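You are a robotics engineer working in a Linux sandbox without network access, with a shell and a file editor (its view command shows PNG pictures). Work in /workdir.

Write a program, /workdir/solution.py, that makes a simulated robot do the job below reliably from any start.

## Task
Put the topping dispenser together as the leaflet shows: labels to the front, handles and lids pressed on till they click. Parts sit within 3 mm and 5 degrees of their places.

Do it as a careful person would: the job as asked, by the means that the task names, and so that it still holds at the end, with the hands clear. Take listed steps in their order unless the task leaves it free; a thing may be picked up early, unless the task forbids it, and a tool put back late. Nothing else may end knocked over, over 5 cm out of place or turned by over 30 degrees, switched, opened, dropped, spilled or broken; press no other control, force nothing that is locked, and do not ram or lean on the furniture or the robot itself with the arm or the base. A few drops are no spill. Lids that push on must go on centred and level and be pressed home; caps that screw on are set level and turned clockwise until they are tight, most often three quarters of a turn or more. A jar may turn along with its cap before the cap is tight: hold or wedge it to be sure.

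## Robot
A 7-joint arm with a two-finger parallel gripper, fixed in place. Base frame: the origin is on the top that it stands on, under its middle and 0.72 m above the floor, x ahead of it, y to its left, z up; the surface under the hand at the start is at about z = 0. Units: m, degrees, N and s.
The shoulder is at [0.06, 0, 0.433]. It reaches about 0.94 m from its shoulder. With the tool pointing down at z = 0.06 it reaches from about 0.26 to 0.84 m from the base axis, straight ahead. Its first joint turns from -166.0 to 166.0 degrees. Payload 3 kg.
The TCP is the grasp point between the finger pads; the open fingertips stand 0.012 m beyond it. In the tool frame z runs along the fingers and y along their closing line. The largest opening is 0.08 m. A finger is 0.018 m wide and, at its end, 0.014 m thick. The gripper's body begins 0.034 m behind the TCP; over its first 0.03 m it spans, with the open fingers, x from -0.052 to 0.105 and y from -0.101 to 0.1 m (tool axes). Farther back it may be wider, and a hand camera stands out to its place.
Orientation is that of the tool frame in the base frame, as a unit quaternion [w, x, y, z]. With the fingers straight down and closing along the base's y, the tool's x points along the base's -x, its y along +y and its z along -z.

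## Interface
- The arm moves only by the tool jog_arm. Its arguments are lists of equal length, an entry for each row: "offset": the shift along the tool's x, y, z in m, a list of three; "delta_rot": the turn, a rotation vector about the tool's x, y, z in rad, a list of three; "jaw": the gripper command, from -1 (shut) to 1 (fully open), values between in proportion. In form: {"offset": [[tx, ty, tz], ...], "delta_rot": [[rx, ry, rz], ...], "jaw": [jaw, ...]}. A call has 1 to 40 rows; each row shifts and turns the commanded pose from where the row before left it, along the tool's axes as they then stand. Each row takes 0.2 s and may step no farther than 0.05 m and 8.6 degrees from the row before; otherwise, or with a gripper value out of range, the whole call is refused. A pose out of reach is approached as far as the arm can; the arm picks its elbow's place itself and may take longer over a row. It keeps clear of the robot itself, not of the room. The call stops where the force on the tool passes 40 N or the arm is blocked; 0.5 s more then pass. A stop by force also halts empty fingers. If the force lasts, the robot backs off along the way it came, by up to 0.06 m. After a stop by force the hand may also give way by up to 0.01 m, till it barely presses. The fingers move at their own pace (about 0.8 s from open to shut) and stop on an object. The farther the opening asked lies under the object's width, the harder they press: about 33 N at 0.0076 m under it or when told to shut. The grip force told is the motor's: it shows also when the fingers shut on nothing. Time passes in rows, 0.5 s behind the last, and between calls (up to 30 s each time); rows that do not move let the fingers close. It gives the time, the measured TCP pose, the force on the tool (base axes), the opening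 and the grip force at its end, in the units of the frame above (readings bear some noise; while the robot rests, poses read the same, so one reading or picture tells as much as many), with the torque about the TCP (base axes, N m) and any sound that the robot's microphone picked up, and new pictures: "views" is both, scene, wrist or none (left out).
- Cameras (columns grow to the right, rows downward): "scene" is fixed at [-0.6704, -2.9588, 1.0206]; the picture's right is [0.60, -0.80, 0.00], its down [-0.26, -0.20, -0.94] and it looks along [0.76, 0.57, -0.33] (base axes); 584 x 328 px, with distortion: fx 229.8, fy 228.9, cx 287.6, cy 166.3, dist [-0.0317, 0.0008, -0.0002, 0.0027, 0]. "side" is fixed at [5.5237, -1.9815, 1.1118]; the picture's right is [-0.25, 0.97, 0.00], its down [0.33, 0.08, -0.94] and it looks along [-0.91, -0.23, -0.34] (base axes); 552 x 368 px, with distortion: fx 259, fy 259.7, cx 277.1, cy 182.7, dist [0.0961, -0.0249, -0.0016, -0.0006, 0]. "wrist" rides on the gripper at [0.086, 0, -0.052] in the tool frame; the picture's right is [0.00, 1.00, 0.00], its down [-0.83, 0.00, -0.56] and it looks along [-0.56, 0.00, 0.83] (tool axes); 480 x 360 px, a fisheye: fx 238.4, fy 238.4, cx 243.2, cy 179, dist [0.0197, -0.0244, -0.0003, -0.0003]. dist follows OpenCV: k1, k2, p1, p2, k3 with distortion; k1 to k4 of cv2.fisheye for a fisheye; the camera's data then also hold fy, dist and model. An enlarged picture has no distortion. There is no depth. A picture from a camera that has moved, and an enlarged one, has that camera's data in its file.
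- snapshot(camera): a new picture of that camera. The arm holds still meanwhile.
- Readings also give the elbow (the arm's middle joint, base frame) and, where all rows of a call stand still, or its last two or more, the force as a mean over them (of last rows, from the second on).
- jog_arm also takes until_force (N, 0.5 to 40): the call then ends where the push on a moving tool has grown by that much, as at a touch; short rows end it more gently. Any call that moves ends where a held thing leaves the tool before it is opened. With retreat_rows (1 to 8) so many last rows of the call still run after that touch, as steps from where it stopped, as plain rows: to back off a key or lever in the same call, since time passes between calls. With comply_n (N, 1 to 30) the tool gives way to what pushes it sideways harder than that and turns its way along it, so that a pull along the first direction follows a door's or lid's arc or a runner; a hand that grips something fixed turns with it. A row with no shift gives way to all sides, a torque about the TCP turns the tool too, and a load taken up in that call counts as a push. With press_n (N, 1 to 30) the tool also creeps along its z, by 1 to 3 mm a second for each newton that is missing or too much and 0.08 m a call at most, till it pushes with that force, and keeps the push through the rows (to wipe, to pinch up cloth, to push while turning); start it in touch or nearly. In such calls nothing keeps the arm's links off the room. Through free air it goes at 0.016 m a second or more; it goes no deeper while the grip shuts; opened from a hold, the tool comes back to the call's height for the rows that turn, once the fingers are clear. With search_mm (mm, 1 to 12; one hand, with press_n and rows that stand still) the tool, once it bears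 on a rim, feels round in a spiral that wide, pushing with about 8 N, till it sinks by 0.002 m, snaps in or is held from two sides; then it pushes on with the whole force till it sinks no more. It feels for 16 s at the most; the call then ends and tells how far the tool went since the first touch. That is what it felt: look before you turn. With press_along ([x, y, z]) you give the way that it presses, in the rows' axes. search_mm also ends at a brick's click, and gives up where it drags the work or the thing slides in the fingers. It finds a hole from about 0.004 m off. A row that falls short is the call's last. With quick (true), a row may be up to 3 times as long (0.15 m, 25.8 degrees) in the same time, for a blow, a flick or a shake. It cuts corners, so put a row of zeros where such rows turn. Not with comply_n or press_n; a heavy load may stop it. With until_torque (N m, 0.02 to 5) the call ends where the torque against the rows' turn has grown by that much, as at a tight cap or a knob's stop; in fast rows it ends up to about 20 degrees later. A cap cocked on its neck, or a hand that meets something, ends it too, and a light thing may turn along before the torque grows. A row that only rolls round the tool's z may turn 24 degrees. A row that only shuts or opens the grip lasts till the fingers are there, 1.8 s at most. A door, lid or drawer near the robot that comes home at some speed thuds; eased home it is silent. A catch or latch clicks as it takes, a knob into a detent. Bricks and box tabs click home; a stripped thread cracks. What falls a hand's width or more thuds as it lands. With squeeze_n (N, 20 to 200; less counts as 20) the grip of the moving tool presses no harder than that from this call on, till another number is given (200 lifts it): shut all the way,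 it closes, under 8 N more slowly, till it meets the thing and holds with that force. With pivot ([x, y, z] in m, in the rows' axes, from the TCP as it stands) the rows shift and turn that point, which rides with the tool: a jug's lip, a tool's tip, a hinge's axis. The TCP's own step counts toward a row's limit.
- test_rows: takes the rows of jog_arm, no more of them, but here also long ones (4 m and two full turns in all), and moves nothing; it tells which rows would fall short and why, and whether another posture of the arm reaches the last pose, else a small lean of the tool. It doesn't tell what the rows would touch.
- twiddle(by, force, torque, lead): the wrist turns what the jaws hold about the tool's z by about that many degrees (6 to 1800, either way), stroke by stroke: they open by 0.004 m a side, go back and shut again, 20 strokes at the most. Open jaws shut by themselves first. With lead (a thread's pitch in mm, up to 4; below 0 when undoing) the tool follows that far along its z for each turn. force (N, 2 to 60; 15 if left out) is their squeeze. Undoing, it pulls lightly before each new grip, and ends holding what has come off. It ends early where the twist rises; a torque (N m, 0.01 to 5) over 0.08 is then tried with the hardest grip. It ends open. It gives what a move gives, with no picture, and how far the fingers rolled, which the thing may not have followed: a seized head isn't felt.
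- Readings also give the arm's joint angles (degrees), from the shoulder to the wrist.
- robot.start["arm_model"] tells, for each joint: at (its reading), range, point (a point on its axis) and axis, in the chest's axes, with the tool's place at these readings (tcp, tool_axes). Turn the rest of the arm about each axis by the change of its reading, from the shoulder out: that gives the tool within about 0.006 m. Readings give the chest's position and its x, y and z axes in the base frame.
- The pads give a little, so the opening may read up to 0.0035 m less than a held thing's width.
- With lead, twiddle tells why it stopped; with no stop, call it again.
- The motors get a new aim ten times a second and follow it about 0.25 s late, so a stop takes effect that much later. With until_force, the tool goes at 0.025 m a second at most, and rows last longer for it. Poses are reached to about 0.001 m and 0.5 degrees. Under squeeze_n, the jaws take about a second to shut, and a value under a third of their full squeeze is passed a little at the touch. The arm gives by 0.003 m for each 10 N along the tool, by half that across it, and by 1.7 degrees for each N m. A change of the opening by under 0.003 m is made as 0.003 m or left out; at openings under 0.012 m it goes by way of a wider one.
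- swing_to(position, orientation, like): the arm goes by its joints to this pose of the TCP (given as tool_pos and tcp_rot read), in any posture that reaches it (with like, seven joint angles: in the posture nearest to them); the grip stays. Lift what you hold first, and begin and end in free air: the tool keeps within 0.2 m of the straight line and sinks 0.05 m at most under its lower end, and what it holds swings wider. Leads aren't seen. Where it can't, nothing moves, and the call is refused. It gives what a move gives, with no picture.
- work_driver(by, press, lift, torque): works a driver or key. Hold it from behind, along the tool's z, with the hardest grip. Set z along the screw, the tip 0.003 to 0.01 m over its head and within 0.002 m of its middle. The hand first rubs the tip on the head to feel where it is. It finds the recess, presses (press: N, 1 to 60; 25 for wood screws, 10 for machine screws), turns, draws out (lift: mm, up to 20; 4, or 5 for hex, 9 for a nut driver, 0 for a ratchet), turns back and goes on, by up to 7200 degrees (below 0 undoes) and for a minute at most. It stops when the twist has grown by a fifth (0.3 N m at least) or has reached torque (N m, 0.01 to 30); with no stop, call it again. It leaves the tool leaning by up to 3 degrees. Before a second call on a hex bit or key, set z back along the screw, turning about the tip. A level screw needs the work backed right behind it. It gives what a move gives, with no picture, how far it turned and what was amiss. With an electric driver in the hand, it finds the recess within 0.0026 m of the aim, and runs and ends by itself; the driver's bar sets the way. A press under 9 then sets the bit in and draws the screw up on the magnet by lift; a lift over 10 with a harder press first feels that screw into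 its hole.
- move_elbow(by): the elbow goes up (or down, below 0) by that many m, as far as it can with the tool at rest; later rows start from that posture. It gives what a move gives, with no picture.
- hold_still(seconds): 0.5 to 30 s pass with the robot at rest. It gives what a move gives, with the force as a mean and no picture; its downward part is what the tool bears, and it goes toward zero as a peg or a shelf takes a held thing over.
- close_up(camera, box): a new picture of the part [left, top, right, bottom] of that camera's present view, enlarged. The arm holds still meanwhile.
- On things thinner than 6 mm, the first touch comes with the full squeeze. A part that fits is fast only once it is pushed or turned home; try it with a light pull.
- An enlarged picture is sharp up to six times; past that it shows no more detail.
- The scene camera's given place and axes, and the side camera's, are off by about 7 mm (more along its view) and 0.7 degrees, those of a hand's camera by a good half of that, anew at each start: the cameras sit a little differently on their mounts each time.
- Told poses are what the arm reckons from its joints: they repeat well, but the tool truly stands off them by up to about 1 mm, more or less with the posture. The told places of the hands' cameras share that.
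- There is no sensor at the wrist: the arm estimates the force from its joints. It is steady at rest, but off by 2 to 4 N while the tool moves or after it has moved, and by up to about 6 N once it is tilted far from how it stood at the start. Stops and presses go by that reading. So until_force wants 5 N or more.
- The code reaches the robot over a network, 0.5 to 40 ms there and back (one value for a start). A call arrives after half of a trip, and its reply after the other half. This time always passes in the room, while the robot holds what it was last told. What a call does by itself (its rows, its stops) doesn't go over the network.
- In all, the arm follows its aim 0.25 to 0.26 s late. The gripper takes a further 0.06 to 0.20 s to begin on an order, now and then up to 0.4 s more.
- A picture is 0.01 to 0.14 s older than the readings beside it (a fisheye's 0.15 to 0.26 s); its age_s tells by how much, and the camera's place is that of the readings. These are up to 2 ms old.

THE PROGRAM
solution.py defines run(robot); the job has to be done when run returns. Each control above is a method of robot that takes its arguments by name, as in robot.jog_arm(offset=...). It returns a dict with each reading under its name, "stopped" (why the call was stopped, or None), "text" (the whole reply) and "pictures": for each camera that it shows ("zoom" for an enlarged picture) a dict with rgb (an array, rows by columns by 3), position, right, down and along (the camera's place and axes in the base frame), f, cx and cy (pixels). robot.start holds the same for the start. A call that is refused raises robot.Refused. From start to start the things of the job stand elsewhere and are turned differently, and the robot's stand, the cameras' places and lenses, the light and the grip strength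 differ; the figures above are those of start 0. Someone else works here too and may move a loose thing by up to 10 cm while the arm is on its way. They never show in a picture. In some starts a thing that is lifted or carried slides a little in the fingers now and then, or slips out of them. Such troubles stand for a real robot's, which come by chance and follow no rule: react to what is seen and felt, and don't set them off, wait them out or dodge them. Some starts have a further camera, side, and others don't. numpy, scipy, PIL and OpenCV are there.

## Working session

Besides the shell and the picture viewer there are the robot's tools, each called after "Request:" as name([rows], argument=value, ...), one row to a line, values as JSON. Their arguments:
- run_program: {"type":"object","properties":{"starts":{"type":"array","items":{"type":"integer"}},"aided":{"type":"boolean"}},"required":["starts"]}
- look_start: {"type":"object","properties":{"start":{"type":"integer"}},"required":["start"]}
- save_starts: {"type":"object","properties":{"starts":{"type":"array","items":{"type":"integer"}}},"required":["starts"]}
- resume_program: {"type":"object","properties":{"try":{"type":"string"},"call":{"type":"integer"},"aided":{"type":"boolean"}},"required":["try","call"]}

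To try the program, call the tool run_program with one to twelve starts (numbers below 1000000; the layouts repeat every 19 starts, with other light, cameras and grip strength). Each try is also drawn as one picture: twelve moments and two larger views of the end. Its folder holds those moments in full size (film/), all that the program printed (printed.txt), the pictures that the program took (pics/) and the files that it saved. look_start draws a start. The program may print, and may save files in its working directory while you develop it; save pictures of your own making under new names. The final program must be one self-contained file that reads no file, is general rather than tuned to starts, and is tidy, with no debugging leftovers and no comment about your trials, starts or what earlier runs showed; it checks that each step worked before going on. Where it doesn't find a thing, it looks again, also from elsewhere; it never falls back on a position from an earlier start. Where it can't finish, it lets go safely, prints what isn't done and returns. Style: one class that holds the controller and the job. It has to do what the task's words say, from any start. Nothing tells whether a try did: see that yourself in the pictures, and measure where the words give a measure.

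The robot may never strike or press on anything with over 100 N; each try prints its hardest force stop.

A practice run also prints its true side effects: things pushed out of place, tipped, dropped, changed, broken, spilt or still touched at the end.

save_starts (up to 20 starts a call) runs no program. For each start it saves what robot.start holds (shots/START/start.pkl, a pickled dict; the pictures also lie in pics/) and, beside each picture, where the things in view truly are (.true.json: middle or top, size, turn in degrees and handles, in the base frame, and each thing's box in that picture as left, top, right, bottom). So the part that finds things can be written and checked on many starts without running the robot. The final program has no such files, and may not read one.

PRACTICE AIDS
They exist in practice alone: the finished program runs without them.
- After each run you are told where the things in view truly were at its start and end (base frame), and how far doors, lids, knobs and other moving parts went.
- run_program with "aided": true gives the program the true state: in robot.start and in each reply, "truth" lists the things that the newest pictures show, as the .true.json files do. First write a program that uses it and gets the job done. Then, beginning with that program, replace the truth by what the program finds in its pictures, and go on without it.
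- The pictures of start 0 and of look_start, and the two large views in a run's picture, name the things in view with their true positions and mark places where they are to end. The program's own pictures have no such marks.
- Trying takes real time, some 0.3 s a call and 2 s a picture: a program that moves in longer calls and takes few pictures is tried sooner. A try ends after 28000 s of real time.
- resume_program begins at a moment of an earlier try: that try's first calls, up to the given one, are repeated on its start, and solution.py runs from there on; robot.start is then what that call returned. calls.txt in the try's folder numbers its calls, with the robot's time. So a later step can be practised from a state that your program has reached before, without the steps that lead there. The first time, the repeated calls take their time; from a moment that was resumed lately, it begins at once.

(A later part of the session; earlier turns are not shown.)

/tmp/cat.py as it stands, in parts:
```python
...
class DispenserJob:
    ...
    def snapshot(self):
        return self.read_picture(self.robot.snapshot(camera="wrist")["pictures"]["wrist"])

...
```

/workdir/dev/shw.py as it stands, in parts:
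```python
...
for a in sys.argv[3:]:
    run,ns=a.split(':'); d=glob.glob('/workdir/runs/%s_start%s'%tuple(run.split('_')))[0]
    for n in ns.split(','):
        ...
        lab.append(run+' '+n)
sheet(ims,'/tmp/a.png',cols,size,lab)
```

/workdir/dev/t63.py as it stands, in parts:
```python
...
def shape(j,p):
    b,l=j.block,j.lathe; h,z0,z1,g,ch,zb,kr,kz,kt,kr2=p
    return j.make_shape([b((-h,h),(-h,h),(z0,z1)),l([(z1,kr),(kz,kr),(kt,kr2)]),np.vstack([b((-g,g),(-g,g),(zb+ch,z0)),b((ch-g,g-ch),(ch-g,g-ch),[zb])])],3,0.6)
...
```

```bash
cd /workdir; cat > dev/fp.py <<'E'
import sys,glob,cv2,numpy as np
size,cols=int(sys.argv[1]),int(sys.argv[2]); ims=[]
for a in sys.argv[3:]:
    r,ns=a.split(':'); d=glob.glob('/workdir/runs/%s_start%s'%tuple(r.split('_')))[0]
    for n in ns.split(','):
        im=cv2.imread(glob.glob(d+'/pics/%03d_*.png'%int(n))[0])[::-1,::-1]; im=(255*(im/255.)**0.75).astype('uint8')
        s=size/max(im.shape[:2]); im=cv2.resize(im,None,fx=s,fy=s,interpolation=cv2.INTER_AREA); o=np.zeros((size,size,3),'uint8'); o[:im.shape[0],:im.shape[1]]=im[:size,:size]
        cv2.putText(o,n,(4,16),0,0.55,(0,255,255),2); ims.append(o)
while len(ims)%cols: ims.append(ims[0]*0)
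cv2.imwrite('/tmp/a.png',np.vstack([np.hstack(ims[i:i+cols]) for i in range(0,len(ims),cols)]))
E
python3 dev/fp.py 300 5 044_1013:36,40,80,92,102,105,109,112,117,448,454,457,461,464,467; sed -n 66,112p runs/044_start1013/calls.txt | awk '{printf "%s:%d:%s ",$1,$2,substr($4,1,2)}'
```

```text
66:120:cl 67:121:jo 68:125:jo 69:127:jo 70:129:jo 71:130:jo 72:132:jo 73:133:sw 74:136:sw 75:137:jo 76:137:cl 77:139:jo 78:140:sw 79:142:sw 80:143:sw 81:144:jo 82:147:sw 83:148:jo 84:148:sn 85:150:sw 86:151:jo 87:151:sn 88:156:sw 89:157:jo 90:157:sn 91:161:sw 92:162:jo 93:162:cl 94:170:jo 95:174:sw 96:175:jo 97:175:cl 98:179:jo 99:180:jo 100:182:jo 101:183:jo 102:183:cl 103:185:jo 104:187:jo 105:189:sw 106:192:jo 107:195:jo 108:196:jo 109:197:jo 110:197:cl 111:200:jo 112:201:jo 
```

View /tmp/a.png

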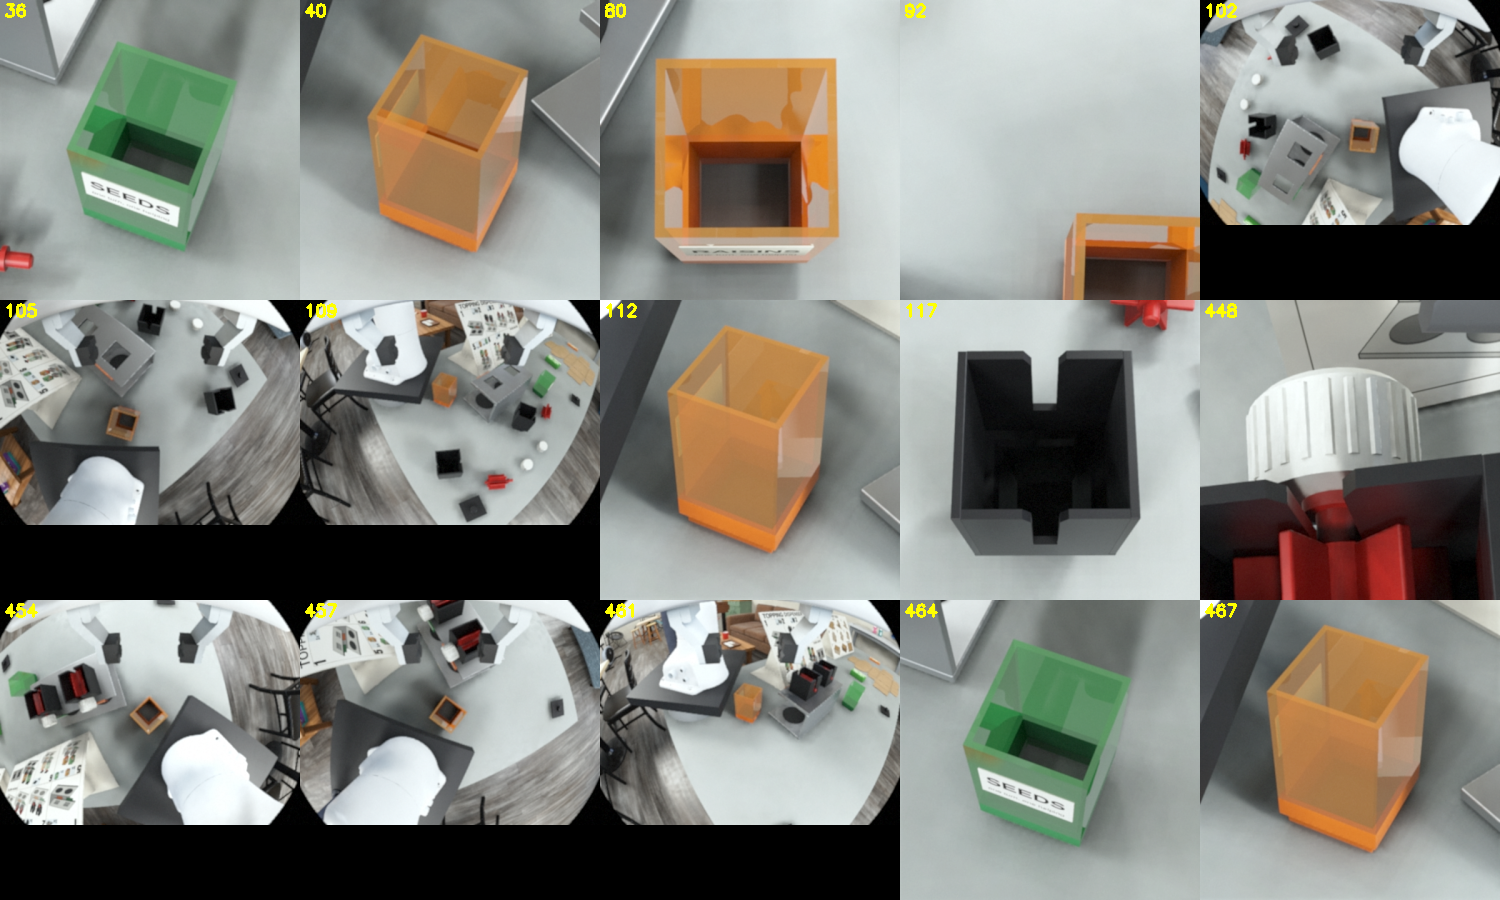

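```bash
cd /workdir; cat > solution.py <<'E'
def run(robot):
    s=robot.start
    print(s['text'][:700])
    print([(t['name'],t['centre']) for t in robot.snapshot(camera='wrist')['truth'] if 'orange' in t['name']])
E
sed -n 64,76p runs/044_start1013/calls.txt | paste -sd'|'; grep -v " pic " runs/045_start1013/log.txt | grep -A12 -m1 cramped | cut -c6-200
```

```text
64 119.3 s swing_to|65 120.2 s jog_arm|66 120.2 s close_up|67 121.8 s jog_arm|68 125.5 s jog_arm|69 127.2 s jog_arm|70 129.2 s jog_arm|71 130.1 s jog_arm|72 132.4 s jog_arm|73 133.8 s swing_to|74 136.7 s swing_to|75 137.6 s jog_arm|76 137.7 s close_up
 102 cramped ((hopper 66.44 inf) (wheel 19.39 19.39) (chute 15.19 15.19))
 102 PLAN hopper None move 30 92.16 [0.251 -37.22 0.09 -52.78 0 30.00]
 112 look hopper 0.886 [-1.30 0.7 -0.7 0 0 -0.1] T[0 -0 -0.3] y-179.9 t0
 122 look hopper 0.86 [-0.4 0.2 0.1 0 0 -0] T[-0.4 0.1 -0.4] y-179.9 t0
 124 width 0.0562 [2.07 0.45 1.78]
 126 creep (18 [11.00 11.00 11.00 11.00 12.00])
 132 grip hopper 0.893 [-0 0.7 0.2 0.1 -0.2 -0] 0.894 [-0 0.7 0.2 0.1 -0.2 -0] T[0.2 -0.5 0.2] y179.6 t0
 137   * None stopped in row 9: the force on the tool changed by as much as was asked; the commanded pos [-1.48 1.35 1.50]
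 137 put hopper [0.5 0 0.4 -0.1 0.3 0.1] [-1.48 1.35 1.50]
 139 hop True True [-49.00 21.00 6.00 160.00 44.00 28.00 2.00] [-69.00 18.00 22.00 163.00 31.00 27.00 13.00]
 143 cramped ()
 143 PLAN chute 1 fit 20 10.69 [0.289 -7.94 0.147 54.95 0 20.00]
 147 look chute 0.852 [0.1 -0.1 0.6 0 0 -0] T[0.2 -0.2 -0.1] y-0.4 t0
```

Request:
resume_program(try="044_start1013", call=72, aided=true)

```text
start 1013: the program ran to its end; ended at 132 s after 1 calls; force stops 0; side effects: none; picture: runs/046_start1013/film.png
truly, at the start (base frame, m): dispenser stand middle [0.378, -0.001, 0.053], turned -133.0 degrees; chute middle [0.254, -0.282, 0.042], turned -74.0 degrees; paddle wheel middle [0.389, -0.301, 0.018], turned 99.0 degrees; green hopper middle [0.576, 0.063, 0.048], turned 48.0 degrees; chute middle [0.454, -0.114, 0.042], turned -105.0 degrees; paddle wheel middle [0.578, -0.044, 0.018], turned 153.0 degrees; orange hopper middle [0.225, -0.107, 0.048], turned -105.0 degrees; dispenser handle middle [0.475, -0.247, 0.01], turned 27.0 degrees; hopper lid middle [0.33, -0.378, 0.013], turned 31.0 degrees; dispenser handle middle [0.536, -0.184, 0.01], turned -114.0 degrees; hopper lid middle [0.793, 0.062, 0.013], turned 61.0 degrees
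truly, at the end (base frame, m): dispenser stand middle [0.378, -0.001, 0.053], turned -133.0 degrees; chute middle [0.254, -0.282, 0.042], turned -74.0 degrees; paddle wheel middle [0.389, -0.301, 0.018], turned 99.0 degrees; green hopper middle [0.576, 0.063, 0.048], turned 48.0 degrees; chute middle [0.454, -0.114, 0.042], turned -105.0 degrees; orange hopper middle [0.203, -0.05, 0.048], turned -107.0 degrees; hopper lid middle [0.33, -0.378, 0.013], turned 31.0 degrees; leaflet middle [0.369, 0.307, 0.133], turned 53.0 degrees
truly, parts that move: breakfast box left inner wall turns from 90 (shut) to 0 (open) degrees: 0 at the start, 0 to 0 on the way, 0 at the end; breakfast box left wall top turns from 90 (shut) to 0 (open) degrees: 0 at the start, 0 to 0 on the way, 0 at the end; breakfast box left front ear turns from 90 (shut) to 0 (open) degrees: -0 at the start, -0 to -0 on the way, -0 at the end; breakfast box left outer wall turns from 90 (shut) to 0 (open) degrees: -0 at the start, -0 to -0 on the way, -0 at the end
clock: 132.4
tool_pos: [0.2244, -0.1071, 0.1638]
tcp_rot: [-0.255, 0.124, 0.958, 0.035]
wrist_force: [-0.3, -0.1, 1.4]
mean force: [-0.28, -0.2, 1.46]
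wrist_torque: [-0.03, -0.01, -0.29]
grip_width: 0.0799
gripper_force: 0.0
joint angles: [-29.1, -1.6, -0.4, 171.7, -11.1, 39.6, -4.3]
elbow: [0.124, -0.0359, 0.7509]
joints allow a turn about the tool's z of: [120.0, -200.0]
chest position: [-0.0001, 0.0, 0.4333]
chest axes: [[1.0, 0.0, 0.0], [0.0, 1.0, 0.0], [0.0, 0.0, 1.0]]
[('orange hopper', [0.203, -0.05, 0.048])]
```

Request:
resume_program(try="044_start1013", call=68, aided=true)

```text
start 1013: the program ran to its end; ended at 126 s after 1 calls; force stops 0; side effects: topper hopper1 is still touched; picture: runs/047_start1013/film.png
truly, at the start (base frame, m): dispenser stand middle [0.378, -0.001, 0.053], turned -133.0 degrees; chute middle [0.254, -0.282, 0.042], turned -74.0 degrees; paddle wheel middle [0.389, -0.301, 0.018], turned 99.0 degrees; green hopper middle [0.576, 0.063, 0.048], turned 48.0 degrees; chute middle [0.454, -0.114, 0.042], turned -105.0 degrees; paddle wheel middle [0.578, -0.044, 0.018], turned 153.0 degrees; orange hopper middle [0.225, -0.107, 0.048], turned -105.0 degrees; dispenser handle middle [0.475, -0.247, 0.01], turned 27.0 degrees; hopper lid middle [0.33, -0.378, 0.013], turned 31.0 degrees; dispenser handle middle [0.536, -0.184, 0.01], turned -114.0 degrees; hopper lid middle [0.793, 0.062, 0.013], turned 61.0 degrees
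truly, at the end (base frame, m): dispenser stand middle [0.378, -0.001, 0.053], turned -133.0 degrees; chute middle [0.254, -0.282, 0.042], turned -74.0 degrees; green hopper middle [0.576, 0.063, 0.048], turned 48.0 degrees; chute middle [0.454, -0.114, 0.042], turned -105.0 degrees; orange hopper middle [0.203, -0.05, 0.048], turned -107.0 degrees; leaflet middle [0.369, 0.307, 0.133], turned 53.0 degrees
truly, parts that move: breakfast box left inner wall turns from 90 (shut) to 0 (open) degrees: 0 at the start, 0 to 0 on the way, 0 at the end; breakfast box left wall top turns from 90 (shut) to 0 (open) degrees: 0 at the start, 0 to 0 on the way, 0 at the end; breakfast box left front ear turns from 90 (shut) to 0 (open) degrees: -0 at the start, -0 to -0 on the way, -0 at the end; breakfast box left outer wall turns from 90 (shut) to 0 (open) degrees: -0 at the start, -0 to -0 on the way, -0 at the end
clock: 125.5
tool_pos: [0.2251, -0.107, 0.1041]
tcp_rot: [-0.255, 0.124, 0.958, 0.037]
wrist_force: [0.6, -0.4, 3.2]
wrist_torque: [0.12, 0.11, -0.14]
grip_width: 0.0799
gripper_force: 0.1
joint angles: [-29.1, 15.4, -1.9, 168.0, -16.2, 26.5, 0.1]
elbow: [0.202, -0.0821, 0.716]
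joints allow a turn about the tool's z of: [170.0, -240.0]
chest position: [-0.0001, 0.0, 0.4333]
chest axes: [[1.0, 0.0, 0.0], [0.0, 1.0, 0.0], [0.0, 0.0, 1.0]]
stopped in row 16: the force on the tool changed by as much as was asked; the commanded pose now lies on the row's line, as far along as the tool got
[('orange hopper', [0.203, -0.05, 0.048])]
```

Request:
resume_program(try="044_start1013", call=67, aided=true)

```text
start 1013: the program ran to its end; ended at 122 s after 1 calls; force stops 0; side effects: none; picture: runs/048_start1013/film.png
truly, at the start (base frame, m): dispenser stand middle [0.378, -0.001, 0.053], turned -133.0 degrees; chute middle [0.254, -0.282, 0.042], turned -74.0 degrees; paddle wheel middle [0.389, -0.301, 0.018], turned 99.0 degrees; green hopper middle [0.576, 0.063, 0.048], turned 48.0 degrees; chute middle [0.454, -0.114, 0.042], turned -105.0 degrees; paddle wheel middle [0.578, -0.044, 0.018], turned 153.0 degrees; orange hopper middle [0.225, -0.107, 0.048], turned -105.0 degrees; dispenser handle middle [0.475, -0.247, 0.01], turned 27.0 degrees; hopper lid middle [0.33, -0.378, 0.013], turned 31.0 degrees; dispenser handle middle [0.536, -0.184, 0.01], turned -114.0 degrees; hopper lid middle [0.793, 0.062, 0.013], turned 61.0 degrees
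truly, at the end (base frame, m): dispenser stand middle [0.378, -0.001, 0.053], turned -133.0 degrees; chute middle [0.254, -0.282, 0.042], turned -74.0 degrees; paddle wheel middle [0.389, -0.301, 0.018], turned 99.0 degrees; green hopper middle [0.576, 0.063, 0.048], turned 48.0 degrees; chute middle [0.454, -0.114, 0.042], turned -105.0 degrees; orange hopper middle [0.225, -0.107, 0.048], turned -105.0 degrees; hopper lid middle [0.33, -0.378, 0.013], turned 31.0 degrees; leaflet middle [0.369, 0.307, 0.133], turned 53.0 degrees
truly, parts that move: breakfast box left inner wall turns from 90 (shut) to 0 (open) degrees: 0 at the start, 0 to 0 on the way, 0 at the end; breakfast box left wall top turns from 90 (shut) to 0 (open) degrees: 0 at the start, 0 to 0 on the way, 0 at the end; breakfast box left front ear turns from 90 (shut) to 0 (open) degrees: -0 at the start, -0 to -0 on the way, -0 at the end; breakfast box left outer wall turns from 90 (shut) to 0 (open) degrees: -0 at the start, -0 to -0 on the way, -0 at the end
clock: 121.8
tool_pos: [0.2248, -0.107, 0.1699]
tcp_rot: [-0.255, 0.124, 0.958, 0.035]
wrist_force: [1.0, -1.4, -0.3]
mean force: [0.96, -1.41, -0.35]
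wrist_torque: [0.28, 0.17, -0.19]
grip_width: 0.0799
gripper_force: 0.0
joint angles: [-23.1, -3.3, -6.4, 171.9, -11.3, 41.1, -4.2]
elbow: [0.115, -0.0329, 0.7529]
joints allow a turn about the tool's z of: [120.0, -200.0]
chest position: [-0.0001, 0.0, 0.4333]
chest axes: [[1.0, 0.0, 0.0], [0.0, 1.0, 0.0], [0.0, 0.0, 1.0]]
[('orange hopper', [0.225, -0.107, 0.048])]
```

```bash
cd /workdir; ls runs/044_start1004/pics | grep png | sed 's/_zoom.png/z/;s/_wrist.png/W/' | tr '\n' ' ' | cut -c1-900; echo;  awk '$2>500' runs/044_start1004/calls.txt | awk '$4!="jog_arm"{printf "%s:%d:%s ",$1,$2,substr($4,1,2)}' | cut -c1-1500
```

```text
000_scene.png 000_side.png 000W 001W 004W 008W 011W 015W 018W 022z 025z 029z 033z 037z 041z 045z 049z 053z 058z 063z 067z 071z 074z 079z 086z 099z 105z 115z 121z 123z 136z 142z 152z 157z 164z 174z 180z 191z 195z 199z 206z 212z 222z 227z 231z 237W 240W 244W 247z 252z 258z 263z 275z 280z 292z 307z 312z 321z 327z 341z 347z 353z 363z 374z 377z 385z 390z 408z 411z 415z 419z 431W 434W 437W 440z 447z 450z 453z 456W 459W 462W 465W 468W 473z 479W 482W 485W 488z 492z 495z 501z 504z 507z 513W 516W 519W 522W 525W 528z 

281:516:cl 286:522:cl 297:540:sw 300:542:cl 302:546:sw 303:548:sw 305:549:cl 311:559:cl 317:573:sw 320:576:cl 328:591:sw 329:593:sw 331:594:cl 334:600:cl 341:614:cl 346:620:cl 363:643:cl 364:647:sw 366:648:cl 368:652:sw 370:653:cl 374:661:cl 377:666:sw 383:679:sw 385:680:sn 386:682:sw 388:683:sn 389:687:sw 391:688:sn 392:692:sw 394:693:cl 398:711:sw 400:712:cl 401:714:sw 403:715:cl 404:719:sw 406:720:cl 407:730:sw 409:731:sn 410:733:sw 412:734:sn 413:737:sw 415:737:sn 416:740:sw 418:742:sn 419:744:sw 421:745:sn 422:752:sw 423:755:sw 425:756:cl 429:774:sw 431:775:sn 432:779:sw 434:780:sn 435:783:sw 437:784:sn 438:789:sw 440:790:cl 441:796:sw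 443:797:cl 444:801:sw 446:802:cl 450:826:sw 452:827:cl 453:829:sw 455:830:cl 456:835:sw 458:836:cl 462:860:sn 463:862:sw 465:863:sn 466:865:sw 468:866:sn 469:868:sw 471:869:sn 472:871:sw 474:872:sn 475:882:sw 477:883:cl 478:895:sw 
```

```bash
cd /workdir; python3 dev/fp.py 300 5 044_1004:408,411,415,419,431,434,437,440,447,528; sed -n 372,384p runs/044_start1004/calls.txt | paste -sd'|'
```

```text
372 659.9 s jog_arm|373 661.2 s jog_arm|374 661.2 s close_up|375 663.4 s jog_arm|376 665.3 s jog_arm|377 666.9 s swing_to|378 669.4 s jog_arm|379 671.1 s jog_arm|380 672.6 s jog_arm|381 674.6 s jog_arm|382 675.5 s jog_arm|383 679.1 s swing_to|384 680.1 s jog_arm
```

View /tmp/a.png

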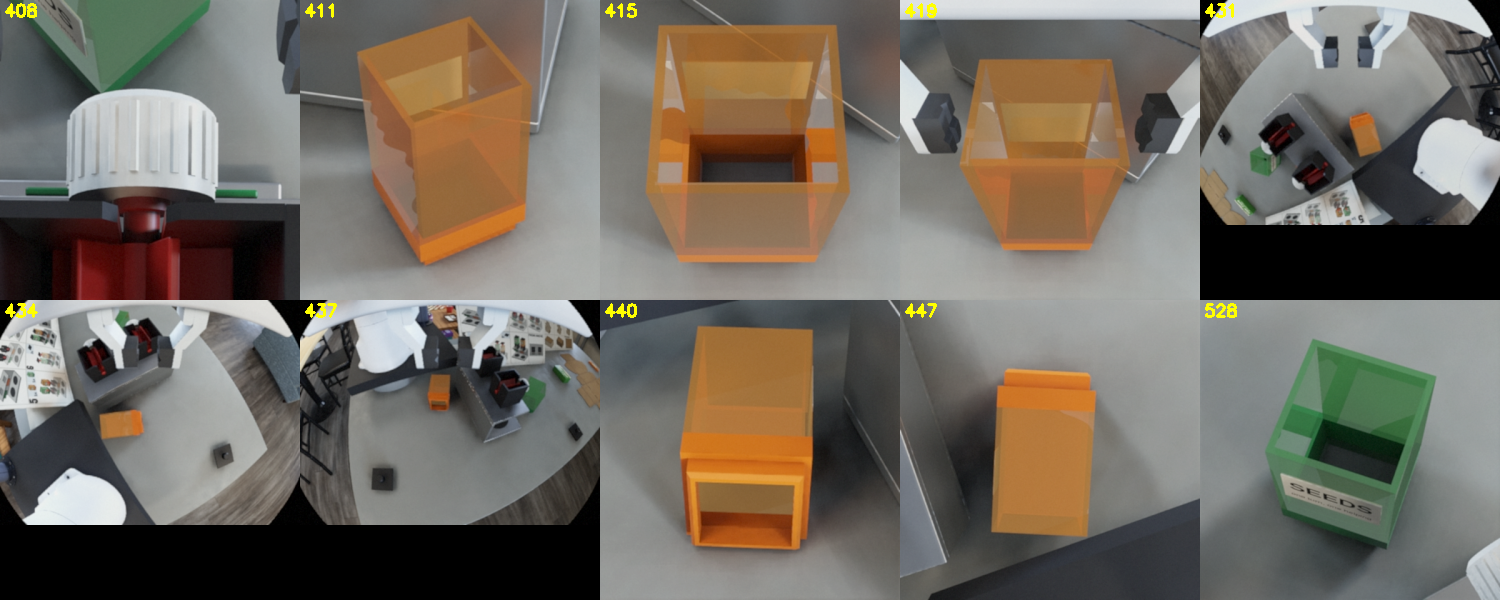

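```bash
cd /workdir/dev; cat d7.py; cat t10.py | head -40; sed -n 1,60p drop2.py 2>/dev/null | head -5; ls drop* d[0-9]*.py; sed -n 1,84p ../src/d_shapes.py
```

```text
# judge with simulated pushes
from drop3 import *
F=pickle.load(open('hardcases.pkl','rb'))
def canon(j,part):
    r=j.rested(part.kind,part.pose); a=1 if part.kind in('wheel','handle') else 2
    part.leaning=bool(abs(r[:3,a]@part.pose[:3,a])<np.cos(np.radians(7)) or j.apply(part.pose,j.shapes[part.kind].corners)[:,2].min()>0.004 or a==2 and j.gap(r,part.pose)[1]>8)
    if not part.leaning: part.pose=r
def push(j,s,part,q):
    j.held=part; keep=j.things; j.things=[t for t in keep if t is part or t.slot is not None or t.kind not in j.PARTS]; m,d=scene(j,s,True); j.held=None; j.things=keep
    d.qpos[:]=pq(part.pose); n=int(np.linalg.norm(q.way)/0.04/0.002)
    for i in range(n+300):
        p=pq(j.shift(*q.way*min(1,i/n))@q.tool); d.mocap_pos[0]=p[:3]; d.mocap_quat[0]=p[3:]; mujoco.mj_step(m,d)
        if i<n and i%20==0 and any(c.dist<-0.002 for c in d.contact[:d.ncon]): break
    E=j.shift(*d.qpos[:3]); E[:3,:3]=Rotation.from_quat(d.qpos[[4,5,6,3]]).as_matrix(); part.pose=E; canon(j,part)
def desc(j,part):
    c=j.middle(part); loc=j.apply(np.linalg.inv(j.stand.pose),c)*1000
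    b=j.boxes(part.kind,[part.pose]); near=sorted((j.separation(b,t)[0],t.kind+('' if t.slot is None else '*')) for t in j.others(part))[:2]
    ax=(np.linalg.inv(j.stand.pose)@part.pose)[:3,1 if part.kind in('wheel','handle') else 2]
    return ' '.join([part.kind[:3],'L' if part.leaning else '-','%d,%d,%d'%tuple(loc),'ax %.1f,%.1f,%.1f'%tuple(ax),'r%.2f'%np.linalg.norm((c-j.shoulder)[:2]),*('%s%.0f'%(k[:3]+k[-1]*(k[-1]=='*'),g*1000) for g,k in near)])
def judge2(r):
    j,part=setup(r); canon(j,part); d0=desc(j,part); tp=0
    for n in range(7):
        if j.best_grasps(part,j.grasps(part,range(-20,41,10),True),1) or j.plan_move(part): return 'OK',n,tp,d0
        t0=time.time(); q=j.plan_push(part); tp=max(tp,time.time()-t0)
        if not q: return 'NONE',n,tp,d0+(' -> '+desc(j,part)[4:] if n else '')
        for b in j.in_the_way(q): j.things=[t for t in j.things if t is not b]
        push(j,r['s'],part,q); j.failed.append(q.tool)
        if part.pose[2,3]<-0.05: return 'FELL',n,tp,d0
    return 'LOOP',n,tp,d0+' -> '+desc(j,part)[4:]
if __name__=='__main__':
    only=None if len(sys.argv)<3 else {int(l.split()[0]) for l in open(sys.argv[2]) if ' OK ' not in l}
    for i,r in enumerate(F):
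        if i%2==int(sys.argv[1]) and (only is None or i in only): print(i,r['o'],r['w'],r['s'],'%s %d %.0fs %s'%judge2(r),flush=True)
from off import *
import pickle
D=load()
LEAF={7:(0.041,0.52,85),14:(0.033,0.474,85),16:(0.031,0.468,84),17:(0.074,0.525,93),2:(0.05,0.46,90),11:(0.03,0.46,90),13:(0.03,0.46,90),15:(0.06,0.47,90)}
Job.find_label=lambda self,h:True
def world(s):
    d=D[s]; j=job(d)
    for t in d['truth']:
        k=KIND.get(t['name'])
        if not k: continue
        P=tpose(j,t)
        if k=='handle': P=P@j.shift(z=0.01)@j.turn('x',-90)
        j.things.append(j.thing(k,t['name'].split()[0],P))
        if k=='stand': j.stand=j.things[-1]
    if not any(t.kind=='leaflet' for t in j.things): j.things.append(j.thing('leaflet',None,j.shift(*LEAF[s][:2])@j.turn('z',LEAF[s][2])))
    return j
if __name__=='__main__':
  for s in D:
    j=world(s); placed={}; out=[]; t0=time.time()
    for k,spec in j.PARTS.items():
        for slot in (0,1):
            mate=j.stand.pose@j.shift(0.1*slot-0.05) if k=='chute' else placed[spec.onto,slot].pose
            goal=mate@j.shift(*np.array(spec.place)*MM)
            c=[t for t in j.things if t.kind==k and t.slot is None and (k!='hopper' or t.colour==('green','orange')[slot])]
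            if k=='handle':
                p=c[0]; gs=j.grasps(k,j.shift(0.5,0,0.016),(-30,-20,-10,0,10,20,30)); cs=j.seat_strain(p,goal,gs)[0].min(1)+[abs(g.tilt)/2 for g in gs]; g,cost=gs[cs.argmin()],cs.min()
            else:
                pl=[j.plan_direct(p,goal) for p in c]; i=np.argmin([x[1] for x in pl]); p=c[i]; g,cost=pl[i]
            out.append('%s %s/%.0f'%(k[:2],g.tilt if g else '-',cost))
            p.pose=goal; p.slot=slot; placed[k,slot]=p
    print(s,' | '.join(out),'%.0fs'%(time.time()-t0))
# is the dropped part recoverable by the planner?
from drop import *
R=[]; STEP=int(os.environ.get('STEP',8)); cnt=0
for s in [int(a) for a in sys.argv[2:]]:
    for j,p,goal in carries(s):
d3sum.py
d4.py
d5.py
d6.py
d7.py
drop.py
drop2.py
drop3.py

    # ----------------------------------------------------------------- shapes

    @staticmethod
    def block(xs, ys, zs):
        return np.array(list(itertools.product(xs, ys, zs)), float)

    @staticmethod
    def lathe(profile, axis=2, sides=24, at=(0, 0, 0)):
        """Corners of a round solid with the profile [(place along the axis, radius), ...]."""
        angles = np.arange(sides) * 2 * np.pi / sides
        rings = np.array([[radius * np.cos(angle), radius * np.sin(angle), place]
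                          for place, radius in profile for angle in angles])
        return np.roll(rings, axis + 1, 1) + at

    @classmethod
    def tube(cls, outer, inner, zs):
        """The four walls of a square tube."""
        walls = [cls.block(xs, (-outer, outer), zs) for xs in ((-outer, -inner), (inner, outer))]
        return walls + [cls.block((-inner, inner), ys, zs) for ys in ((-outer, -inner), (inner, outer))]

    @staticmethod
    def make_shape(solids, spacing, inner=1.0, glossy=False):
        """Faces and edge samples of a union of convex solids whose corners are given in mm.

        inner is the trust in those edges that are seen against the shape itself; a glossy
        shape has gleams that are not to be taken for its outline.
        """
        hulls = [ConvexHull(corners * MM) for corners in solids]
        faces = [np.unique(hull.equations.round(7), axis=0) for hull in hulls]
        rows = []
        for hull in hulls:
            for facet, corner in np.argwhere(hull.neighbors > np.arange(hull.nsimplex)[:, None]):
                normals = hull.equations[[facet, hull.neighbors[facet, corner]], :3]
                a, b = hull.points[np.delete(hull.simplices[facet], corner)]
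                length = np.linalg.norm(b - a)
                count = max(1, round(length / (spacing * MM)))
                if normals[0] @ normals[1] < 0.9999:
                    rows += [[*(a + (b - a) * (index + 0.5) / count), *((b - a) / length),
                              *normals.ravel(), length / count] for index in range(count)]
        rows = np.array(rows)
        for shares in ((1, 1), (1, -0.6), (-0.6, 1)):
            probes = rows[:, :3] + 0.1 * MM * (shares[0] * rows[:, 6:9] + shares[1] * rows[:, 9:12])
            buried = [(probes @ face[:, :3].T + face[:, 3]).max(1) < -1e-6 for face in faces]
            rows = rows[~np.any(buried, 0)]
        corners = np.vstack(solids) * MM
        return SimpleNamespace(faces=faces, points=rows[:, :3], tangents=rows[:, 3:6],
                               normals=rows[:, 6:12].reshape(-1, 2, 3), lengths=rows[:, 12],
                               corners=corners[ConvexHull(corners).vertices], inner=inner, glossy=glossy,
                               middle=(corners.min(0) + corners.max(0)) / 2)

    def make_shapes(self):
        """The things, turned as in the finished dispenser, whose front is toward -y."""
        block, lathe, tube = self.block, self.lathe, self.tube
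        plate = (97.3, 104.5)
        stand = [block((-105, 105), (-63, 63), (0.8, 8)), block((-105, 105), (55, 63), (8, 97.3)),
                 block((-105, 105), (-37.5, -19.8), plate), block((-105, 105), (25.1, 63), plate)]
        stand += [block(xs, (-19.8, 25.1), plate) for xs in ((-105, -72.5), (-27.5, 27.5), (72.5, 105))]
        stand += [block((x - 30, x + 30), (-39.7, -37.5), (82.3, 104.5)) for x in (-50, 50)]
        stand += [lathe([(8, 36), (9, 36)], sides=48, at=(x, -5, 0)) for x in (-50, 50)]
        chute = tube(28, 25, (29, 49)) + [block(xs, (-28, 28), (49, 83.8)) for xs in ((-28, -25), (25, 28))]
        chute += [np.array([[sx * x, sy * y, z] for y in (25, 28) for x, z in
                            ((25, 49), (4.4, 49), (4.4, 80.8), (7.2, 83.8), (25, 83.8))])
                  for sx in (-1, 1) for sy in (-1, 1)]
        chute += [np.vstack([block((-22, 22), (-22, 22), (18, 28)), block((-16, 16), (-16, 16), [0])]),
                  block((-28, 28), (-28, 28), (28, 29))]
        vane = block((0, 20), (-15.6, 29.5), (-0.8, 0.8))
        wheel = [self.apply(self.turn("y", angle), vane) for angle in range(0, 360, 60)]
        wheel += [lathe(profile, 1, 16) for profile in (
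            [(-39, 3), (-38, 4), (38, 4), (39, 3)], [(-26.1, 6.5), (-23.2, 6.5)], [(-15.6, 7), (29.5, 7)])]
        hopper = tube(28, 25, (11, 95)) + [block((-24.8, 24.8), (-24.8, 24.8), (0, 10)),
                                           block((-28, 28), (-28, 28), (10, 11))]
        lid = [block((-27.75, 27.75), (-27.75, 27.75), (6.4, 10.1)), lathe([(10.1, 9.2), (23.7, 9.2), (25.7, 7.2)]),
               np.vstack([block((-24.7, 24.7), (-24.7, 24.7), (1.5, 6.4)), block((-23.2, 23.2), (-23.2, 23.2), [0])])]
        handle, core = (self.make_shape([lathe([(-9.9, 14), (-8, 16.1), (end, 16.1)], 1, 32)], 4) for end in (9.9, 7.7))
        bore = self.make_shape([lathe([(9.8, 5.9), (9.9, 5.9)], 1, 16), lathe([(7.9, 4.15), (8, 4.15)], 1, 16)], 4)
        for key in ("points", "tangents", "normals", "lengths"):
            setattr(handle, key, np.concatenate([getattr(handle, key), getattr(bore, key)]))
        handle.faces = core.faces
        leaflet = [np.vstack([block((-210, 210), (-96, -94), [0]), block((-210, 210), (56, 58), [265])])]
        return {"leaflet": self.make_shape(leaflet, 10),
                "stand": self.make_shape(stand, 6), "chute": self.make_shape(chute, 3),
                "wheel": self.make_shape(wheel, 3, 0.4), "hopper": self.make_shape(hopper, 3),
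                "lid": self.make_shape(lid, 3, 0.25), "held lid": self.make_shape(lid, 3, 0.6, True), "handle": handle}
```

```bash
cd /workdir; ls; ls bak; wc -l solution.py bak/solution_044.py; diff -r src bak/src_044 && echo same
```

```text
bak
dev
pics
runs
shots
solution.py
src
start0
solution_033.py
solution_044.py
src_044
src_ctx10
src_ctx11
src_ctx12
src_ctx5
src_ctx6
src_ctx7
src_ctx8
src_ctx9
     4 solution.py
  2216 bak/solution_044.py
  2220 total
same
```

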